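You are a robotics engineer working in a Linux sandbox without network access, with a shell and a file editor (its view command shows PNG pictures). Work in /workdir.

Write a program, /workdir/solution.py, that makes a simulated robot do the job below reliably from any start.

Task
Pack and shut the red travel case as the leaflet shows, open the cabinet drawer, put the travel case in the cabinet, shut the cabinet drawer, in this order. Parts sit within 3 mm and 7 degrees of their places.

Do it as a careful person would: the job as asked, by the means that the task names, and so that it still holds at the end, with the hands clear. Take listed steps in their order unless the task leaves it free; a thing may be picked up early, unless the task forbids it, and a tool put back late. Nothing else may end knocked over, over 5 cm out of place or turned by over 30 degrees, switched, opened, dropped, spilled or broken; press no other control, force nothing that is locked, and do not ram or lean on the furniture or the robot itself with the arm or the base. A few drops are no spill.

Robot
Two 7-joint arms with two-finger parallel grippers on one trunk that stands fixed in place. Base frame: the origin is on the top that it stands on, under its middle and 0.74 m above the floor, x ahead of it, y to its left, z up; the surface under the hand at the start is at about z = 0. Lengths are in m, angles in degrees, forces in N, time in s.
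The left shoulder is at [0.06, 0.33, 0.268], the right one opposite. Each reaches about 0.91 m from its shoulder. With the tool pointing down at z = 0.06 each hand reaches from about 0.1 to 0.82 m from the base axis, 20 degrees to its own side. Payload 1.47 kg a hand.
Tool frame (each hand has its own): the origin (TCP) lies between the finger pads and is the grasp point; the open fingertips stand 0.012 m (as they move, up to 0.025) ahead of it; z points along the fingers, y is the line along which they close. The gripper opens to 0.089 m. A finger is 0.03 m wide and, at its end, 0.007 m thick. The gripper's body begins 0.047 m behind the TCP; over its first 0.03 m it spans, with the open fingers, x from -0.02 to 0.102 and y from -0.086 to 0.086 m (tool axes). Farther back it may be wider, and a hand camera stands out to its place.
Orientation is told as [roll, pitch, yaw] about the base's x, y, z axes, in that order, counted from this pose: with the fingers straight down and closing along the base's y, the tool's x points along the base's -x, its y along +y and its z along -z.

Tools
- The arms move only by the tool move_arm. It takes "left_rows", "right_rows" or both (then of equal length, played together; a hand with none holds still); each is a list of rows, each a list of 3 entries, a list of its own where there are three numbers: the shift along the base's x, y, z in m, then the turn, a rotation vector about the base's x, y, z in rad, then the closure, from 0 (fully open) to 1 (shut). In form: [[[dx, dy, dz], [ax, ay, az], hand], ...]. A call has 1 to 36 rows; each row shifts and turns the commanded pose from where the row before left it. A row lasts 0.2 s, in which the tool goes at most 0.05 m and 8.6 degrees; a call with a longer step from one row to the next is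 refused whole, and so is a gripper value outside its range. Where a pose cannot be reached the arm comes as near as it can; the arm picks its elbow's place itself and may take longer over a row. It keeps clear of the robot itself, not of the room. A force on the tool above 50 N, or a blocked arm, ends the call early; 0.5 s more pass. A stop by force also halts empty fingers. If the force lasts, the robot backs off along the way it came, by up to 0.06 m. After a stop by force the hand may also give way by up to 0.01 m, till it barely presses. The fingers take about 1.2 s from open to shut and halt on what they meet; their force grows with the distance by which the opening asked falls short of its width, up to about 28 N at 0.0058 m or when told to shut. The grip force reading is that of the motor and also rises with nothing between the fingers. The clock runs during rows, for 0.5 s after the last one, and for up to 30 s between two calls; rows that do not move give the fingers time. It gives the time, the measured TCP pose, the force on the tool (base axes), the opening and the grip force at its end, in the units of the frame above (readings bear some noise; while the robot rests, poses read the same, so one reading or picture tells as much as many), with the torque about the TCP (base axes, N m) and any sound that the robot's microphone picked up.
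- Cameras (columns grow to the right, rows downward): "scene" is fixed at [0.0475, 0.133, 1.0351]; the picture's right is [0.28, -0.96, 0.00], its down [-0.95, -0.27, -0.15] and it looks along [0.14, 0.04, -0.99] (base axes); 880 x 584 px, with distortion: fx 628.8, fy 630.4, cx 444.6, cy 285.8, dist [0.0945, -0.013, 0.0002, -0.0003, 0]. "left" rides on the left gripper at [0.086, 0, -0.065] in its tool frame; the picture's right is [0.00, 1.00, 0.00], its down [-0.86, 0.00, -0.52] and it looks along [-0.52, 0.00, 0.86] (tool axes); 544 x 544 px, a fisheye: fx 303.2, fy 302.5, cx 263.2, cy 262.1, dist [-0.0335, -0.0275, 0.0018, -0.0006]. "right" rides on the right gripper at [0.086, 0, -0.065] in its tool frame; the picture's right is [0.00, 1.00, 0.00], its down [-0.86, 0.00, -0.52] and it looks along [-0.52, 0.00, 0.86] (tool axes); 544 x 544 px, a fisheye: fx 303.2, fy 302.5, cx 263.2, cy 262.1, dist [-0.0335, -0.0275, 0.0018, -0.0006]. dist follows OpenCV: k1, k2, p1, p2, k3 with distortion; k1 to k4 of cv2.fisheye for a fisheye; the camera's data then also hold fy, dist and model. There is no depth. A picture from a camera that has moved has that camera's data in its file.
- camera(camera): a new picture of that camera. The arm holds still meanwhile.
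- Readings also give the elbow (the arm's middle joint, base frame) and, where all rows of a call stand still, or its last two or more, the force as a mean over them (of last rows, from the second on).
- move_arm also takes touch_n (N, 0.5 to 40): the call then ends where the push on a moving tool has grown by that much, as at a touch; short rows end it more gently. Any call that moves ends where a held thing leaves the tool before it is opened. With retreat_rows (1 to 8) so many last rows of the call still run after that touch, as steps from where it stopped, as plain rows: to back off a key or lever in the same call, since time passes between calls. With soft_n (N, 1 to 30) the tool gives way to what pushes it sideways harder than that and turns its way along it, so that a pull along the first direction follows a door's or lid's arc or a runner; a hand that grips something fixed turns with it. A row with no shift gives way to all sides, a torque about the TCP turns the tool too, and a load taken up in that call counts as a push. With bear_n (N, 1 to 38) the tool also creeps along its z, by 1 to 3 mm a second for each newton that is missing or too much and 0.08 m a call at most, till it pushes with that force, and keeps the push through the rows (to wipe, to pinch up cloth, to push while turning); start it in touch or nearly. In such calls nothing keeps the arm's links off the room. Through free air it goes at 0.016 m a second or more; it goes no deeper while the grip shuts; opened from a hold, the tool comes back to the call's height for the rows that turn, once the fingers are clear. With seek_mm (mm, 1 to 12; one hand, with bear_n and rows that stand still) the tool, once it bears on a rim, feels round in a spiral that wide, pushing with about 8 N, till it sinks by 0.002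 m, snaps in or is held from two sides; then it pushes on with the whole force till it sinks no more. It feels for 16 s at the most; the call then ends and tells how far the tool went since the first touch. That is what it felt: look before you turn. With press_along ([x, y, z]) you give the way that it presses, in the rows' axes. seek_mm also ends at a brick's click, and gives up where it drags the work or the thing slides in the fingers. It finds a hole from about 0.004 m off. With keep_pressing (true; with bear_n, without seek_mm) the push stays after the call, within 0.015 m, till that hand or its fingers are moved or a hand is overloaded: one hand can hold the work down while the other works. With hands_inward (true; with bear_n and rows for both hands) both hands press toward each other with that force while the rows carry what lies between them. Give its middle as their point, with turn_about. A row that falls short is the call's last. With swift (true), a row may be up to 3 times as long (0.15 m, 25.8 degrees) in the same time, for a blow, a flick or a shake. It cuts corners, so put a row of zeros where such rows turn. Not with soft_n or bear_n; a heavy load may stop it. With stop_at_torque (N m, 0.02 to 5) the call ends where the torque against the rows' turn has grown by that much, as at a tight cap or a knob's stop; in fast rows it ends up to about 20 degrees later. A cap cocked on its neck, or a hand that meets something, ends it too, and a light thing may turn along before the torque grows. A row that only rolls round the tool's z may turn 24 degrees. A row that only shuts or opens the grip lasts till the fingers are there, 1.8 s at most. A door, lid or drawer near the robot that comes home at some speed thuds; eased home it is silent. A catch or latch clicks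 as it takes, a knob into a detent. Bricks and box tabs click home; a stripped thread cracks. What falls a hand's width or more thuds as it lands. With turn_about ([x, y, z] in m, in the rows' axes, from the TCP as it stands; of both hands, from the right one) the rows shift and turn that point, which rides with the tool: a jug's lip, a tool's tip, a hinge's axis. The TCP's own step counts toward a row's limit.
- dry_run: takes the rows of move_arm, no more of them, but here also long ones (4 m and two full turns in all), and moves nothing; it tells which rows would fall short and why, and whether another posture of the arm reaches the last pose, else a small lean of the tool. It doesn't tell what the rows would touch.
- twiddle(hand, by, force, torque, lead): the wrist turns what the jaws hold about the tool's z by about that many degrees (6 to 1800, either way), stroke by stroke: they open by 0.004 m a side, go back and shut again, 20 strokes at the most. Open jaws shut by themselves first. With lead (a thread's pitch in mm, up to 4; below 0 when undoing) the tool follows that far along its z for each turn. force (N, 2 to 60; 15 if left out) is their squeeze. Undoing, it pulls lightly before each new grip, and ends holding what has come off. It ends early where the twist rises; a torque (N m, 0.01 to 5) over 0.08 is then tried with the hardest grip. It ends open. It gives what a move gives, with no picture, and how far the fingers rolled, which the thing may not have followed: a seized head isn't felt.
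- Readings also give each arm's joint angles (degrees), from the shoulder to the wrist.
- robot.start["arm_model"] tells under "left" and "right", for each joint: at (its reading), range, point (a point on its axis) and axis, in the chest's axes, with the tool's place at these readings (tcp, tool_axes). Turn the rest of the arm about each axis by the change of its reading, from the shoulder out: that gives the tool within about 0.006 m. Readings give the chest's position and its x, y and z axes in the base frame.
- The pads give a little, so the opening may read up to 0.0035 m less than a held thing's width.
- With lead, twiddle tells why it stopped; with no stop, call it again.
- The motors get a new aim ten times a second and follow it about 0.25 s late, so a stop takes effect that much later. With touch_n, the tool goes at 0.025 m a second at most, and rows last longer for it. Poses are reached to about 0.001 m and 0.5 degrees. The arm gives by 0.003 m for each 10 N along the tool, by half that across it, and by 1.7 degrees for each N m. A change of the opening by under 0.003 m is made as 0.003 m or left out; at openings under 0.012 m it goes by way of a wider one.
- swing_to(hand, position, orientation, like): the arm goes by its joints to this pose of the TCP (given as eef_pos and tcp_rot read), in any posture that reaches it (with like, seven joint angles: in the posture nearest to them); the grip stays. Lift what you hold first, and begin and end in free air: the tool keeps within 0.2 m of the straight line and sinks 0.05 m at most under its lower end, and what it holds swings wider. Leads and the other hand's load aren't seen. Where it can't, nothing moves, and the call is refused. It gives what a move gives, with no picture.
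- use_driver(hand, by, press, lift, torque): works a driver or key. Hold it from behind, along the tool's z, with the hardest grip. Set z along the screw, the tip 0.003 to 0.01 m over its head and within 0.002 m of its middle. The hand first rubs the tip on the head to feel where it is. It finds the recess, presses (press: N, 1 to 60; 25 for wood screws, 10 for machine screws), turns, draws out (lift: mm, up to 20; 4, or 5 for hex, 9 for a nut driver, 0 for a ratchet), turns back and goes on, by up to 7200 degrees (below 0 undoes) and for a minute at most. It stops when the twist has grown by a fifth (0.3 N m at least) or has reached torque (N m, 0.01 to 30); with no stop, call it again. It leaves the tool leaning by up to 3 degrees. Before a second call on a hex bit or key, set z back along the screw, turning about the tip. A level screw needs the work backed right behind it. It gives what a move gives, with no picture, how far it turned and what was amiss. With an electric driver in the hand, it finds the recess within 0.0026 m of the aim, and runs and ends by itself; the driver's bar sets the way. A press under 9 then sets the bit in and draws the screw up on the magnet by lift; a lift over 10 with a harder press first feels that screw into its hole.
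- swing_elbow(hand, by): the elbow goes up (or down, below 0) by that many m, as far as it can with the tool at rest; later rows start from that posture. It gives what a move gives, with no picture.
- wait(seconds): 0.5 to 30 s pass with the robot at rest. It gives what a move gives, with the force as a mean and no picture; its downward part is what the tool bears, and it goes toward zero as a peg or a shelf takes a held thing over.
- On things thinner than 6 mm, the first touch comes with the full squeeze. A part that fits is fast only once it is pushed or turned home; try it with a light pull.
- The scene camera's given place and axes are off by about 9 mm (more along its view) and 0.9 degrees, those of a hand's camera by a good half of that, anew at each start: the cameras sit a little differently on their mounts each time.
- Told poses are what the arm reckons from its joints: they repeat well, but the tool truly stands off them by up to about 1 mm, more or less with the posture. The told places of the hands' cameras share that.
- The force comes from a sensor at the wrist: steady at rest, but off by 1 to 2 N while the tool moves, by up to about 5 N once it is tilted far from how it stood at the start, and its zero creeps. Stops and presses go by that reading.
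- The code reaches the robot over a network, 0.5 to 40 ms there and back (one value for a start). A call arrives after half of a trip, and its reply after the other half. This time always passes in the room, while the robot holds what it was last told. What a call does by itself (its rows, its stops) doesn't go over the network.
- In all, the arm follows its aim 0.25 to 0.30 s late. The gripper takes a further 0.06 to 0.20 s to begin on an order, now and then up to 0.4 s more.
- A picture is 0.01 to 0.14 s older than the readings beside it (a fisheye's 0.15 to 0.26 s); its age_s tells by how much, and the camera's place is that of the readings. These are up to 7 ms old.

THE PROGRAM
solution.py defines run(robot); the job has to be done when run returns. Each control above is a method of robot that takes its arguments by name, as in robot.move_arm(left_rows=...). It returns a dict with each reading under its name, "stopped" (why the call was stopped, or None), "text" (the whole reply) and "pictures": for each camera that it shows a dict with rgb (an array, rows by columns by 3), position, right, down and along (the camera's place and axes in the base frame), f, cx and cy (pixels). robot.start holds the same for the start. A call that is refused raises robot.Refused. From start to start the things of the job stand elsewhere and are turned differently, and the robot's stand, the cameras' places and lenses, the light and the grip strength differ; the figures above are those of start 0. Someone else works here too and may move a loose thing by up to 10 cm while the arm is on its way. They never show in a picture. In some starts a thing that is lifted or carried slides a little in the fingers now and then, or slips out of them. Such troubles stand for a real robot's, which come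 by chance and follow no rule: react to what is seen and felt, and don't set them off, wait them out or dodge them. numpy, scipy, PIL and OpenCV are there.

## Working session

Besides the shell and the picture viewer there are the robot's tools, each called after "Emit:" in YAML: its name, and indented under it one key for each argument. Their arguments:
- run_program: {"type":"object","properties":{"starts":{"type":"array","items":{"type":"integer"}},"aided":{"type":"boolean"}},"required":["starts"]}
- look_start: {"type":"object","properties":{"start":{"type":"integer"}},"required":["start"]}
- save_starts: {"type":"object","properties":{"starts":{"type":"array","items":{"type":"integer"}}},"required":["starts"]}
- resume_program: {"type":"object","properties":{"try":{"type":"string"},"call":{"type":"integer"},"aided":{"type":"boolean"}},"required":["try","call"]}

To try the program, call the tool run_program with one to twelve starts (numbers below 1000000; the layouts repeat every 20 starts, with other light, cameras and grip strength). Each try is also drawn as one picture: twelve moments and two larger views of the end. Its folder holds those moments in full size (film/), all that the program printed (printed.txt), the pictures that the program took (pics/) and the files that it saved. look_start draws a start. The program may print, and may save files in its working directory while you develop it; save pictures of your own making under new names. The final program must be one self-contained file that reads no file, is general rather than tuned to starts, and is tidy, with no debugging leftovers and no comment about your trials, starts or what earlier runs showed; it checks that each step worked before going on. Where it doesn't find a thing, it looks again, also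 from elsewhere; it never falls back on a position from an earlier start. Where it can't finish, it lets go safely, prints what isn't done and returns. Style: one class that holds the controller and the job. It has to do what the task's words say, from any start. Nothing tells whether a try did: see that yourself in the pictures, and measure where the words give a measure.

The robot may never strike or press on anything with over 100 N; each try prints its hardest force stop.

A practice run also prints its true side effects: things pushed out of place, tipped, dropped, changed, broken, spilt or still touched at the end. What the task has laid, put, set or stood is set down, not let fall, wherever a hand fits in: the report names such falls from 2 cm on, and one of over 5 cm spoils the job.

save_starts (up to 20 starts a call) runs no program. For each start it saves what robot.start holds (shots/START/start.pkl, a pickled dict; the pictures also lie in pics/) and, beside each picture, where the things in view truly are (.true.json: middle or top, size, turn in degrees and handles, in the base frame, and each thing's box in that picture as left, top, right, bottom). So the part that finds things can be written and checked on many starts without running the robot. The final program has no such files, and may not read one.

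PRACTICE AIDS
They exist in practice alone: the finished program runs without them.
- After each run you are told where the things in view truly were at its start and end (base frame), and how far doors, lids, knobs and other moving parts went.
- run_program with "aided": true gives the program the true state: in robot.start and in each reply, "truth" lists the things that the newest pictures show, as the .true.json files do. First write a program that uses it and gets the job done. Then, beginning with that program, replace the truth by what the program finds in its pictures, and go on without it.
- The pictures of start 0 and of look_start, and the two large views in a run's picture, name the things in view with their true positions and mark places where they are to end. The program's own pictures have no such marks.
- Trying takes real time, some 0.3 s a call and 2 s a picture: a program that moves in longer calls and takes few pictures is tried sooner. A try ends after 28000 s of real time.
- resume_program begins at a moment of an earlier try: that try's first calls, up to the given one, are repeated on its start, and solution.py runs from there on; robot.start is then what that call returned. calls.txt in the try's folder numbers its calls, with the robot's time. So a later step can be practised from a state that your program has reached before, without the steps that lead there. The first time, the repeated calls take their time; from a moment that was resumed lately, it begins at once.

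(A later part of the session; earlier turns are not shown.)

```bash
cd /workdir && awk '/== 8 /,0' runs/089_start130/log.txt | grep -v "^    match\|^    fit\|DRY\|dry run\|swing" | cut -c1-150 | head -50; echo; awk '/== 13 /,0' runs/089_start138/log.txt | grep -v "^    match\|^    fit\|DRY\|dry run" | cut -c1-260 | head -80
```

```text
== 8 pack the fingernail clipper call 318 t=474 real 354
  pic 43 right [ 313.7 -208.7   90.   -95.6   -0.1   -0.2] j [ 35 -23 -10 164  -6  38 -53] t=480
   TRUE fingernail clipper [ 316. -179.   21.] -95.0 tilt 0
    touch right False [ 314.  -205.6   47.1  -95.6   -0.1   -0.2] off [-0.4  0.9 -0. ] F [0.6 0.3 0. ] gap 24.0  
    touch right True [ 313.6 -206.    43.1  -95.6   -0.1   -0.2] off [-0.8  0.5  5. ] F [-0.2  0.1  0.6] gap 24.0  stopped in row 7 (right hand): the 
    closed right [ 314.4 -208.9   46.1  -95.7   -0.1   -0.2] gap 9.9 grip 25.7 F [ 0.2  0.3 -0.1] j [ 35 -13 -11 166  -6  26 -54]
    MOVED clipf [-164   91   13] -15
  pic 44 right [ 142.1 -116.8   64.1 -109.5   -0.3   -0.1] j [ 58 -32  14 175  13  36 -10] t=492
  tip_in_hand fingernail clipper [59.6  0.8 28.1]
    touch right False [ 166.2  -95.8   47.2 -109.5  -10.     0. ] off [-0.1 -0.   0.2] F [0.1 0.  0.4] gap 9.9  
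    MOVED clipf [ 23  16 -19] 0
  pic 45 right [ 166.   -96.2   47.1 -109.5  -10.     0.1] j [ 50 -12  16 162   4  39  -7] t=496
    FAILED right [ 166.7  -95.3   42.4 -109.5  -10.1    0.1] to [ 166.3  -95.8   42.  -109.3  -10.     0. ] j [ 50 -10  16 162   3  37  -7] []
pack the fingernail clipper: the right arm stopped: stopped in row 6 (right hand): the held thing left the tool; the commanded pose is now the measure
== 8 pack the fingernail clipper call 340 t=502 real 372
    MOVED clipf [ 0  1 -7] 0
  pic 46 right [ 314.7 -209.6   89.9  -95.5   -0.3    0.1] j [ 36 -23 -12 164  -8  38 -53] t=507
  pic 47 right [ 370.6 -242.7  151.6 -115.3   17.9   -0.1] j [ 31 -33 -25 162   1  38 -57] t=511
  pic 48 right [ 314.3 -209.4   89.9  -95.4   -0.1    0.1] j [ 35 -23 -11 165  -7  38 -53] t=515
   TRUE fingernail clipper [175. -71.   8.] -110.0 tilt 0
  pic 49 right [ 227.7 -113.4   81.8  -55.7   17.9    0.1] j [ 66 -27 -28 170   9  32 -91] t=520
    closed right [ 228.2 -112.8   81.8  -55.6   17.9    0.1] gap 0.0 grip 21.4 F [ 0.6 -0.2  0.1] j [ 66 -27 -28 169   9  32 -91]
  pic 50 right [ 209.9 -151.8  101.9  -35.7   18.    -0.1] j [  61  -37  -29  169    0   49 -106] t=524
  pic 51 right [272.5 -98.3 101.6 -35.7  18.   -0.1] j [  73  -16  -36  154   10   44 -113] t=527
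  pic 52 right [204.2 -51.3 101.9 -15.8  17.9  -0.2] j [  82  -14  -30  153   12   46 -119] t=530
    stray 100 [ 175.5  -72.9 -111.1    5.     0. ] 0.70
  pic 53 right [ 227.4 -151.8   66.2  -35.5    6.1   -0.1] j [ 61 -27 -23 172  -8  35 -97] t=536
  pic 54 right [ 261.  -104.1   51.9  -35.4   17.9   -0.2] j [  79   -8  -40  158   20   34 -122] t=539
  pic 55 right [229.2 -67.1  66.6 -15.6   6.2   0. ] j [  79  -11  -26  158    1   34 -111] t=542
    stray 10 [ 175.2  -72.3 -112.3    5.     0. ] 0.70
   TRUE fingernail clipper [175. -71.   8.] -110.0 tilt 0
  find fingernail clipper [ 175.2  -72.3 -112.3    5.     0. ]
    touch right True [ 172.8  -77.2   38.8 -112.2    0.3    0. ] off [-0.4 -0.1  1.9] F [0.6 0.3 0.7] gap 24.0  stopped in row 18 (right hand): the fo
    closed right [ 172.8  -77.2   38.7 -112.2    0.3    0. ] gap 0.0 grip 21.0 F [0.6 0.1 0.4] j [ 64 -12   1 168   0  23  -2]
pack the fingernail clipper: the grip missed the fingernail clipper
== 8 pack the fingernail clipper call 394 t=564 real 417
  pic 56 right [ 313.9 -208.7   90.   -95.6    0.     0.1] j [ 29 -23  -4 165  -2  38 -56] t=578
  pic 57 right [ 369.7 -241.9  152.  -115.8   18.1   -0.1] j [ 25 -32 -18 162   8  38 -61] t=582
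  pic 58 right [ 313.5 -208.9   90.5  -95.8   -0.1    0.1] j [ 29 -23  -3 165  -2  38 -56] t=586
   TRUE fingernail clipper [175. -70.   8.] -110.0 tilt 0
  pic 59 right [ 227.3 -111.9   81.6  -55.7   18.     0. ] j [ 58 -25 -18 169  18  33 -97] t=591
    closed right [ 227.3 -111.9   81.6  -55.7   18.     0. ] gap 0.0 grip 20.9 F [0.7 0.1 0. ] j [ 58 -25 -18 169  18  33 -97]
  pic 60 right [ 207.4 -152.6  101.9  -35.5   18.1    0.1] j [  54  -36  -20  170    6   49 -111] t=596
  pic 61 right [ 272.7 -101.8  101.6  -35.5   18.1    0.1] j [  62  -15  -25  155   15   45 -118] t=598
  pic 62 right [205.3 -51.8 102.2 -15.7  18.    0.1] j [  71  -13  -18  153   17   47 -123] t=602
    stray 100 [ 174.4  -72.4 -111.3    5.     0. ] 0.70
  pic 63 right [ 226.  -151.1   66.7  -35.5    6.1    0. ] j [  54  -27  -13  172    0   35 -102] t=607
  pic 64 right [ 259.5 -103.8   51.7  -35.4   17.8   -0.2] j [  66   -7  -27  158   23   35 -125] t=610
  pic 65 right [228.  -66.8  66.5 -15.6   6.2   0.2] j [  69  -10  -15  158    5   33 -114] t=613
    stray 10 [ 174.1  -71.8 -112.6    5.     0. ] 0.70

== 13 clear the drawer's way call 607 t=924 real 651
  pic 76 left [281.9 269.1 246.3  81.8  18.   -0.2] j [ 20 -53 -17 155   4  76 -89] t=944
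== 14 open the drawer call 615 t=944 real 662
  pic 77 left [280.4 270.8 246.1  81.8  18.   -0.2] j [ 19 -54 -17 155   4  76 -89] t=948
    touch right False [236.9 210.   55.3  -6.8 -10.   19.9] off [0.2 0.6 0.2] F [-0.7  0.3 -0.8] gap 45.2  
    closed right [236.9 208.   53.6  -6.9  -9.9  19.6] gap 22.0 grip 27.8 F [-1.3 -3.1 -0.5] j [ 43  27  27 121 -54  18 -59]
    touch right False [184.8 214.   53.4  -7.4 -10.   19.7] off [ 3.  -1.9 -1.7] F [ 2.  -0.9 -1. ] gap 22.0  
    touch right False [177.7 214.7  53.4  -7.4  -9.9  19.7] off [ 1.9 -1.9 -1.7] F [ 1.9 -1.2 -1.1] gap 22.0  
    FAILED right [165.7 201.2 127.9  -6.9 -10.1  20.1] to [166.7 202.2 131.7  -6.7 -10.   20. ] j [ 42  14  37 127 -40  25 -63] ['right hand out of reach, approached as far as the arm can: row 7 (row 7: the arm would meet the other arm; short by 0.004 m and 0.
open the drawer: the right arm stopped: out of reach
    FAILED right [165.5 200.5 130.8  -6.9 -10.1  20.2] to [156.5 186.7 204.5  -6.9 -10.1  20.1] j [ 41  13  38 127 -39  25 -63] ['right hand out of reach, approached as far as the arm can: row 1 (row 1: the arm would meet the other arm; short by 0.008 m and 0.
    touch right False [200.  196.7 169.9  -6.8  -7.   13.9] off [-0.2  0.4 -0.9] F [-0.7  0.2 -0.8] gap 45.2  
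    touch right False [230.4 157.3 211.   -6.6  -4.8  10.1] off [-0.4 -0.   0.2] F [-0.8  0.3 -0.8] gap 45.2  
    touch right False [264.6 153.5 250.4  -6.7  -3.3   6.7] off [-0.9  0.4 -0.4] F [-0.8  0.  -0.7] gap 45.2  
== 14 open the drawer call 639 t=991 real 684
    MOVED drawc [-59   7   0] 0
  pic 78 left [ 195.4  171.4  245.9 -138.    17.9   -0.2] j [ 26 -62  30 155   8  82  83] t=1011
    touch left False [209.2 206.4  85.9 -96.6  25.   -0.4] off [-0.5  0.4 -0.8] F [0.5 0.1 1. ] gap 30.0  
    closed left [209.8 206.4  86.6 -96.6  25.1  -0.3] gap 11.6 grip 28.2 F [0.2 0.3 1.4] j [  5 -43  58 166  20  61 119]
    touch left False [142.6 214.2  86.8 -96.6  25.    0.1] off [0.4 0.5 0.1] F [ 3.1 -2.3  0.6] gap 11.6  
    touch left True [136.9 215.1  86.8 -96.7  24.9   0.2] off [2.7 0.5 0.1] F [-0.2  0.8  1.5] gap 11.6  stopped in row 8 (left hand): the force on the tool changed 
  stroke  left
    MOVED drawc [-75   9   0] 0
  pic 79 left [217.8 157.8 246.  -76.6  17.9  -0.2] j [ 12 -41  33 142   9  88 137] t=1033
== 15 put the case in the drawer call 660 t=1033 real 703
  pic 80 right [ 188.5  157.1  246.3 -102.5   17.9    0. ] j [ -2 -21  71 125  31  47 -24] t=1057
    swing right [ -2 -21  71 125  31  47 -24] [ 48  -6  25 126   6  41  -7] 
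  pic 81 right [ 256.4 -179.2  122.1  -61.7   17.9   -0.2] j [ 44 -39 -23 169   4  49 -94] t=1066
  sight_shut_case  0.0
    touch right False [ 228.7 -125.2   30.6 -148.7    0.     0. ] off [0.9 0.3 0.6] F [-0.1  0.2 -0.4] gap 75.2  
    closed right [ 228.3 -125.6   30.3 -148.7    0.     0. ] gap 56.0 grip 27.4 F [-0.5 -0.1 -0.3] j [ 27 -13  28 170  16  22   8]
    FAILED right [192.3 216.3 115.7 -96.1  -0.1   0. ] to [192.4 217.1 106.5 263.6   0.    0. ] j [ 45  29  36 103 -20  54   6] ['right hand out of reach, approached as far as the arm can: row 27 (row 27: the arm would meet the other arm; short by 0.009 m and 
put the case in the drawer: the right arm stopped: out of reach
    FAILED right [192.4 215.9 115.7 -96.1  -0.1   0. ] to [192.3 216.3  27.  -96.1  -0.1   0. ] j [ 44  29  36 103 -20  54   6] ['right hand out of reach, approached as far as the arm can: row 1 (row 1: the arm would meet the other arm; short by 0.004 m and 0.
== 15 put the case in the drawer call 683 t=1083 real 729
    MOVED caset [ -19 -484  257] -93; pushk [ -34 -448  257] -93; pickb [ -10 -455  258] -93; filep [  12 -459  257] -93; clipf [  14 -463  258] -93; twees [ -10 -457  258] -93; clipt [ -34 -449  257] -92
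  pic 82 left [248.8 257.7 246.   42.1  18.1   0.1] j [  33  -51  -21  151    0   86 -117] t=1103
  pic 83 left [237.9 258.5 145.1  42.1  18.1   0.1] j [  31  -49  -25  167   -4   69 -120] t=1106
  pic 84 left [238.4 258.2 295.9  42.1  18.1   0.1] j [  34  -52  -18  144    1   94 -114] t=1111
  pic 85 left [238.3 258.2 145.4  42.1  18.1   0.1] j [  31  -49  -25  167   -4   69 -120] t=1115
  pic 86 left [238.4 258.2 295.5  42.1  18.1   0.1] j [  34  -53  -19  144    1   94 -114] t=1119
  pic 87 left [238.2 258.2 145.6  42.1  18.1   0.1] j [  31  -49  -26  167   -4   69 -120] t=1123
    swing right [-30 -34 -22 128 -12  84  13] [ 38 -48   1 142  -8  74  41] 
    MOVED caset [100 437  31] 62; pushk [101 409  25] 62; pickb [ 86 418  24] 62; filep [ 71 425  25] 62; clipf [ 74 429  25] 62; twees [ 89 420  25] 62; clipt [103 410  25] 61
  pic 88 right [ 300.  -170.4  329.9 -179.9   14.8   -0.1] j [ 38 -48   1 142  -8  74  41] t=1136
    FAILED right [ 307.9 -505.7  330.   135.2    4.2    0. ] to [ 210. -610.  300.  118.    0.    0.] j [ 10 -46 -29 133 -23  85  34] []
put the case in the drawer: the right arm stopped: stopped in row 11 (right hand): the held thing left the tool; the commanded pose is now the measured one
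    swing left [-25 -19 -30 116 -10  80   8] [  0 -46   0 142   0  68   0] 
    swing right [ 10 -46 -29 133 -23  85  34] [  0 -46   0 142   0  69   0] 
== 15 put the case in the drawer call 724 t=1144 real 785
    MOVED caset [ -54 -445 -275] -38; pushk [ -37 -400 -291] -38; pickb [ -46 -432 -291] -38; filep [ -55 -459 -291] -42; clipf [ -57 -465 -272] -25; twees [ -50 -435 -270] -35; clipt [ -36 -408 -273] -39
  pic 89 right [ 190.3  155.9  246.  -100.1   18.3   -0.3] j [ 37  -7  36 126  10  41 -12] t=1154
  pic 90 right [ 273.7 -131.8  122.1 -119.9   18.    -0.3] j [ 34 -39   8 174  23  29 -36] t=1160
  pic 91 right [ 273.6 -132.1  272.  -119.9   18.    -0.3] j [ 28 -53   7 155  16  62 -32] t=1164
  pic 92 right [ 274.2 -131.5  121.9 -119.9   18.    -0.3] j [ 34 -39   9 174  24  29 -37] t=1168
  pic 93 right [ 273.9 -131.7  272.1 -119.9   18.    -0.3] j [ 28 -53   7 155  15  62 -31] t=1172
  pic 94 right [ 274.  -131.7  121.9 -119.9   18.    -0.3] j [ 33 -39   9 174  24  29 -38] t=1176
    swing right [ 27 -52   6 145  14  71 -30] [ 38 -48   1 142  -8  74  41] 
  pic 95 right [ 299.6 -170.1  330.   179.9   14.9   -0.1] j [ 38 -48   1 142  -8  74  41] t=1181
    swing left [-27 -19 -28 116  -9  80   8] [ 22 -58   1 147  -5  77  23] 
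  pic 96 left [300.  249.8 329.6 179.9  15.1  -0.1] j [ 22 -58   1 147  -5  77  23] t=1190
    swing right [  0 -47 -40 127 -28  92  31] [-16 -52   0 145   3  73 -17] 
  pic 97 right [ 330.5 -400.6  330.1  179.9   15.     0. ] j [-16 -52  -1 145   3  73 -17] t=1202
    swing left [  0 -27 -48 115 -19  83  18] [-34 -45   0 141   9  71 -35] 
  pic 98 left [330.2 469.5 330.  179.9  14.9  -0.1] j [-34 -45   0 141   9  71 -35] t=1210
    swing right [-43 -32 -13 129  -7  82   7] [ 62 -36   3 135 -12  75  66] 
  pic 99 right [239.9 -60.1 329.7 179.9  14.9   0. ] j [ 61 -36   2 135 -12  75  66] t=1221
    swing left [-58 -16  -3 117   0  79   0] [ 58 -44   2 139 -11  77  62] 
  pic 100 left [ 240.1   99.6  329.9 -180.    15.1   -0.1] j [ 58 -44   2 139 -11  77  62] t=1232
put the case in the drawer: the shut case was not where it had been
== 15 put the case in the drawer call 786 t=1232 real 839
    swing right [ 19 -64 -47 129 -42 100  45] [-36 -34 -19 133 -11  78  11] 
  pic 101 right [ 190.2  154.7  246.1 -101.6   18.     0.1] j [ 25  -9  47 126  12  42 -12] t=1253
    swing right [ 25  -9  47 126  12  42 -12] [ 71  -6   3 127   2  41  -5] 
  pic 102 right [ 260.4 -548.8  122.    78.3   17.9    0.1] j [  7 -43 -47 163 -58  59 105] t=1268
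The shut case has fallen; the tools in it cannot be checked again.
    swing right [  7 -43 -47 163 -58  59 105] [-32 -31  -7 166 -31  39  86] 
    touch right True [ 253.6 -616.6   50.3   51.9    0.3   -0.1] off [ 0.1 -0.   2.9] F [-0.5  0.   0.8] gap 0.0  stopped in row 28 (right hand): the force on the tool change
  pic 103 right [ 291.3 -568.2  121.4   51.8   17.6   -0.2] j [-32 -16  -4 153 -26  46 110] t=1284
  sight_shut_case  0
```

```bash
cd /workdir && for d in runs/0[5-8]*_start*; do s=${d##*start}; m=$((s%20)); [ -f $d/log.txt ] && awk -v d=$d -v m=$m '/== 15 /{f=1} /== 16 /{f=0} f && /touch/ && /gap 5[56]/ {print m, d, $2, $3, $4,$5,$6,$7,$8,$9}' $d/log.txt; done | sort -n | awk '$1==18||$1==16||$1==1||$1==7||$1==17||$1==9' | cut -c1-100; grep -h "FAILED" runs/0[7-8]*/log.txt | grep "other arm" | cut -c1-150
```

```text
1 runs/074_start61 right True [215.4 236.1 52.4 -80.2 0.2 0.
1 runs/083_start81 right False [214.1 238.8 52.3 -81.1 -0.1 0.1]
1 runs/087_start121 right True [215. 239.3 52.6 -80.9 -0.1 -0.1]
7 runs/074_start67 right True [232.4 246.6 53.2 -71.9 -0.3 0.
7 runs/083_start87 right True [227.8 250.1 52.8 -72.8 -0.2 0.
7 runs/089_start127 right True [233.1 248.1 55.7 -71.9 -0.1 -0.1]
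9 runs/074_start69 left True [235.7 188.2 52.1 -84.5 12.1 0.3]
9 runs/083_start89 left True [235.8 187. 51.6 -83.7 12.1 0.
9 runs/089_start129 left True [233.9 188.7 52.3 -84.3 12.1 0.
16 runs/083_start96 right True [232. 245.4 86. -69.4 0.1 -0.6]
16 runs/087_start116 right True [227.6 253.5 52.7 -72.6 0.1 -0.1]
17 runs/080_start77 left True [287.8 82.3 53.1 89.6 -0.1 0.3]
17 runs/087_start117 left True [286.3 82.6 53.8 -90.9 0. 0.
17 runs/089_start137 left True [287.7 82.4 52.7 89.5 0.1 0.
18 runs/080_start78 left True [192. 211.2 52.3 -97.1 25.1 0.
18 runs/087_start118 left True [194.6 205. 52.7 -94.1 25.2 -0.2]
18 runs/089_start138 right False [193.6 215.9 52.1 -95.7 0. -0.1]
    FAILED right [212.  137.4  71.3 119.6  17.5   0.1] to [ 211.1  140.8   71.6 -241.7   18.     0. ] j [ 90  26 -14 109  -6  58 140] ['right hand out
    FAILED right [212.  137.5  71.4 119.6  17.5   0.1] to [205.4 149.2 149.2 119.6  17.5   0.1] j [ 90  26 -14 109  -6  58 140] ['right hand out of re
    FAILED right [165.7 201.2 127.9  -6.9 -10.1  20.1] to [166.7 202.2 131.7  -6.7 -10.   20. ] j [ 42  14  37 127 -40  25 -63] ['right hand out of re
    FAILED right [165.5 200.5 130.8  -6.9 -10.1  20.2] to [156.5 186.7 204.5  -6.9 -10.1  20.1] j [ 41  13  38 127 -39  25 -63] ['right hand out of re
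    FAILED right [192.3 216.3 115.7 -96.1  -0.1   0. ] to [192.4 217.1 106.5 263.6   0.    0. ] j [ 45  29  36 103 -20  54   6] ['right hand out of re
    FAILED right [192.4 215.9 115.7 -96.1  -0.1   0. ] to [192.3 216.3  27.  -96.1  -0.1   0. ] j [ 44  29  36 103 -20  54   6] ['right hand out of re
    FAILED right [207.4 208.5 136.   -3.  -10.1   0.1] to [205.5 209.2 154.2  -3.  -10.2   0.1] j [ 35  31  50 103 -39  60 -74] ['right hand out of re
```

```bash
cd /workdir && awk '/== 15 /,0' runs/089_start132/log.txt | grep -v "^    match\|^    fit\|DRY\|dry run" | cut -c1-260 | head -30; python dev/t23.py 89 | tail -7; cat dev/t23.py; grep -h "left the tool" runs/0[6-8]*/log.txt | cut -d: -f1 | sort | uniq -c
```

```text
== 15 put the case in the drawer call 678 t=1021 real 703
  pic 83 left [ 295.9  241.5  245.9 -108.8   18.5   -0.4] j [-12 -55  37 150  12  77  80] t=1024
  pic 84 left [ 291.9 -134.9  122.  -149.2   18.4   -0.3] j [-51 -41 111 110  24  56  82] t=1030
  sight_shut_case  0.0
    swing left [-46 -32  98  93  14  80  83] [ 96  11 -28  93 -12  79 102] 
    touch left False [ 342.6 -100.    29.5 -137.3    0.     0. ] off [-0.  -0.3 -0.5] F [-0.5 -0.9  0.9] gap 75.7  
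    closed left [ 342.3  -99.6   29.7 -137.3    0.     0.1] gap 56.0 grip 27.8 F [-0.5 -0.8  1. ] j [ 81  28 -25 117  19  37  85]
    FAILED left [ 331.6   11.   134.6 -138.7    0.     0.2] to [ 306.1  305.2  106.5 -119.     0.     0. ] j [ 82  -2 -32 136  -1  45  92] []
put the case in the drawer: the left arm stopped: stopped in row 13 (left hand): the held thing left the tool; the commanded pose is now the measured one
== 15 put the case in the drawer call 698 t=1052 real 721
    MOVED caset [-10 109   0] 0; pushk [ -9 109   0] 0; pickb [-10 109   0] -1; filep [-10 109   0] 0; clipf [-10 109   0] 0; twees [-10 109   0] 0; clipt [-10 110   0] -1
  pic 85 left [ 286.   245.7  245.4 -118.8   18.1    0.1] j [ 61 -51 -17 152 -30  85 117] t=1056
  pic 86 left [ 274.4  -11.5  122.  -158.8   18.     0.1] j [ 78  -3 -13 140 -27  44 106] t=1061
The shut case has fallen; the tools in it cannot be checked again.
    closed left [ 274.4  -11.5  121.9 -158.8   18.     0.1] gap 0.0 grip 20.6 F [-0.6 -1.1  0.9] j [ 78  -3 -13 140 -27  44 106]
    touch left True [ 333.1    9.8   51.8 -137.3    0.3    0.4] off [0.2 0.3 4.4] F [-0.6 -1.5  1.6] gap 0.0  stopped in row 28 (left hand): the force on the tool changed
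  pic 87 left [ 275.7  -14.4  121.1 -157.2   17.7    0. ] j [ 81  -2 -16 139 -26  45 107] t=1077
  sight_shut_case  0
    touch left False [ 333.     8.1   29.1 -137.2   -0.2   -0.1] off [-0.6 -0.7 -0.9] F [-0.7 -1.2  0.7] gap 75.1  
    closed left [ 332.9    8.1   29.8 -137.2   -0.2   -0.1] gap 56.0 grip 27.5 F [-0.7 -1.1  1.3] j [ 74  14 -23 138  12  28  83]
    touch left True [ 305.9  304.9   52.9 -118.8   -0.2    0.2] off [0.7 0.  1.4] F [-0.3 -1.1  1.5] gap 56.0  stopped in row 19 (left hand): the force on the tool changed
    MOVED caset [-27 297  23] 18; pushk [-37 297  23] 19; pickb [-33 302  23] 19; filep [-29 305  23] 18; clipf [-29 305  23] 18; twees [-33 301  23] 18; clipt [-35 297  23] 19
  pic 88 left [ 276.   251.1  144.3 -118.8   18.     0.1] j [ 46 -46 -10 168 -28  63 114] t=1105
  sight_shut_case  23.5
== 16 shut the drawer call 732 t=1105 real 755
  pic 89 left [ 284.9  245.7  245.  -118.9   18.     0.1] j [ 48 -49  -7 153 -23  80 109] t=1109
    touch left False [227.8 359.9  52.7 -29.7 -25.  -35.2] off [ 0.2  0.5 -0.2] F [-1.1 -1.1  0.6] gap 45.2  
    closed left [228.2 360.3  52.6 -29.6 -25.  -35. ] gap 23.7 grip 27.6 F [-0.3  0.2  0.6] j [ 19 -43 -83 169 -18  54 110]
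    touch left False [340.3 298.2  52.8 -29.1 -24.7 -35. ] off [ 0.5  2.5 -0.1] F [-1.5  5.1  0.3] gap 23.7  
    touch left True [346.3 294.4  52.8 -29.1 -24.6 -35. ] off [-2.2  3.7 -0.1] F [-1.8  2.6  0.8] gap 23.7  stopped in row 10 (left hand): the force on the tool changed
089_start138 | -0.2  1.5 -1  |  0.3  0.0  1  | -1.8  1.5  0  |  2.0  0.4  0  |  1.2 -0.8  0  |  2.6 -1.2  2!
cuticle pusher       9 end [ 0.   1.7 -0.4] [0.9 0.3 1.3] change [-0.3  0.8  0.1] [0.6 0.4 0.4] [1.4 1.4 0.7]
ear pick             9 end [0.4 0.1 0. ] [0.5 0.4 0.9] change [-0.   0.7  0.1] [0.5 0.3 0.4] [1.  1.2 0.7]
nail file            9 end [0.3 1.7 0.7] [1.3 0.4 0.8] change [-0.1  0.9  0. ] [0.6 0.5 0.3] [1.5 2.  0.7]
fingernail clipper   9 end [ 1.  -0.3 -0.1] [0.8 0.5 0.2] change [ 0.3  0.1 -0.1] [0.5 0.3 0.2] [0.8 0.5 0.5]
toenail clipper      9 end [ 1.  -0.9  0.1] [0.5 0.5 0.4] change [ 0.2 -0.  -0. ] [0.4 0.4 0.2] [0.8 0.8 0.5]
tweezers             9 end [ 0.7 -0.7  0.1] [1.1 0.3 0.9] change [0.1 0.1 0. ] [0.5 0.3 0.7] [0.9 0.5 1.8]
# t23.py RUN..: true lies with the case open (after packing) vs shut (steps 13..)
import sys,glob,pickle,re,numpy as np
np.set_printoptions(precision=1,suppress=True,linewidth=200)
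exec(open('dev/a_head.py').read()); exec(open('dev/b_geo.py').read())
R={}
for a in sys.argv[1:]:
  for d in sorted(glob.glob('runs/%03d_start*'%int(a))):
    st={}; step=0
    for l in open(d+'/log.txt'):
        if l.startswith('=='): step=int(l.split()[1])
        m=re.match(r'  pic (\d+)',l)
        if m: st[int(m[1])]=step
    true={}; prev=None
    for f in sorted(glob.glob(d+'/v*.pkl')):
        k=int(f[-7:-4])
        if st[k]<11: continue
        T=pickle.load(open(f,'rb'))[-1]
        g=lambda v: np.r_[1000*np.array(v['centre'][:2]),v['yaw']]; h=shifted(g(T['travel case']),0,29.3)
        for t in TOOLS:
            v=[v for k_,v in T.items() if k_.endswith(t.name)][0]; x,y=local(h,g(v)); a_=wrap(v['yaw']-h[2])
            if t.lane>0 and y<0: y,a_=-y,-a_
            if abs(x-LOOP_X)<15 and abs(y-t.lane)<8: true.setdefault((t.name,st[k]>12),set()).add((x-LOOP_X,y-t.lane,a_))
    s=d[5:]
    for t in TOOLS:
        if (t.name,True) in true:
            b,e=np.mean(list(true[t.name,False]),0),np.mean(list(true[t.name,True]),0); R.setdefault(t.name,[]).append(np.r_[b,e])
            s+=' | %4.1f %4.1f %2.0f%s'%(*e,'!' if np.hypot(*e[:2])>2.5 or abs(e[2])>5 else ' ')
    if '!' in s: print(s)
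for k,v in R.items():
    v=np.array(v); print('%-20s'%k,len(v),'end',v[:,3:].mean(0),v[:,3:].std(0),'change',(v[:,3:]-v[:,:3]).mean(0),(v[:,3:]-v[:,:3]).std(0),abs(v[:,3:]-v[:,:3]).max(0))
      6 make room to work
      6 pack the cuticle pusher
      4 pack the ear pick
      1 pack the fingernail clipper
      2 pack the toenail clipper
      2 pack the tweezers
      4 put the case in the drawer
```

```bash
cd /workdir && wc -l dev/*.py | tail -50
```

```text
    67 dev/fit1.py
    16 dev/fk.py
    12 dev/inh.py
    33 dev/lay.py
    24 dev/lies.py
  1732 dev/main.py
    59 dev/plan0.py
    18 dev/plan1.py
     6 dev/rs.py
    12 dev/rs2.py
    18 dev/sh.py
   129 dev/shim.py
    80 dev/stray.py
     6 dev/sub.py
    18 dev/t1.py
    20 dev/t10.py
     8 dev/t11.py
    14 dev/t12.py
    17 dev/t13.py
    14 dev/t14.py
    22 dev/t15.py
    17 dev/t16.py
    32 dev/t17.py
    13 dev/t18.py
    39 dev/t19.py
    16 dev/t2.py
    22 dev/t20.py
    24 dev/t21.py
    23 dev/t22.py
    30 dev/t23.py
    13 dev/t24.py
    20 dev/t25.py
    27 dev/t26.py
     6 dev/t3.py
     7 dev/t4.py
    10 dev/t5.py
    16 dev/t6.py
    22 dev/t7.py
    21 dev/t8.py
     8 dev/t9.py
    10 dev/two.py
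    43 dev/vis.py
    25 dev/x_belief.py
    29 dev/x_belief2.py
    13 dev/x_casedrop.py
    11 dev/x_drop.py
    16 dev/x_droptest.py
     1 dev/x_joints.py
     9 dev/x_pics.py
  5053 total
```

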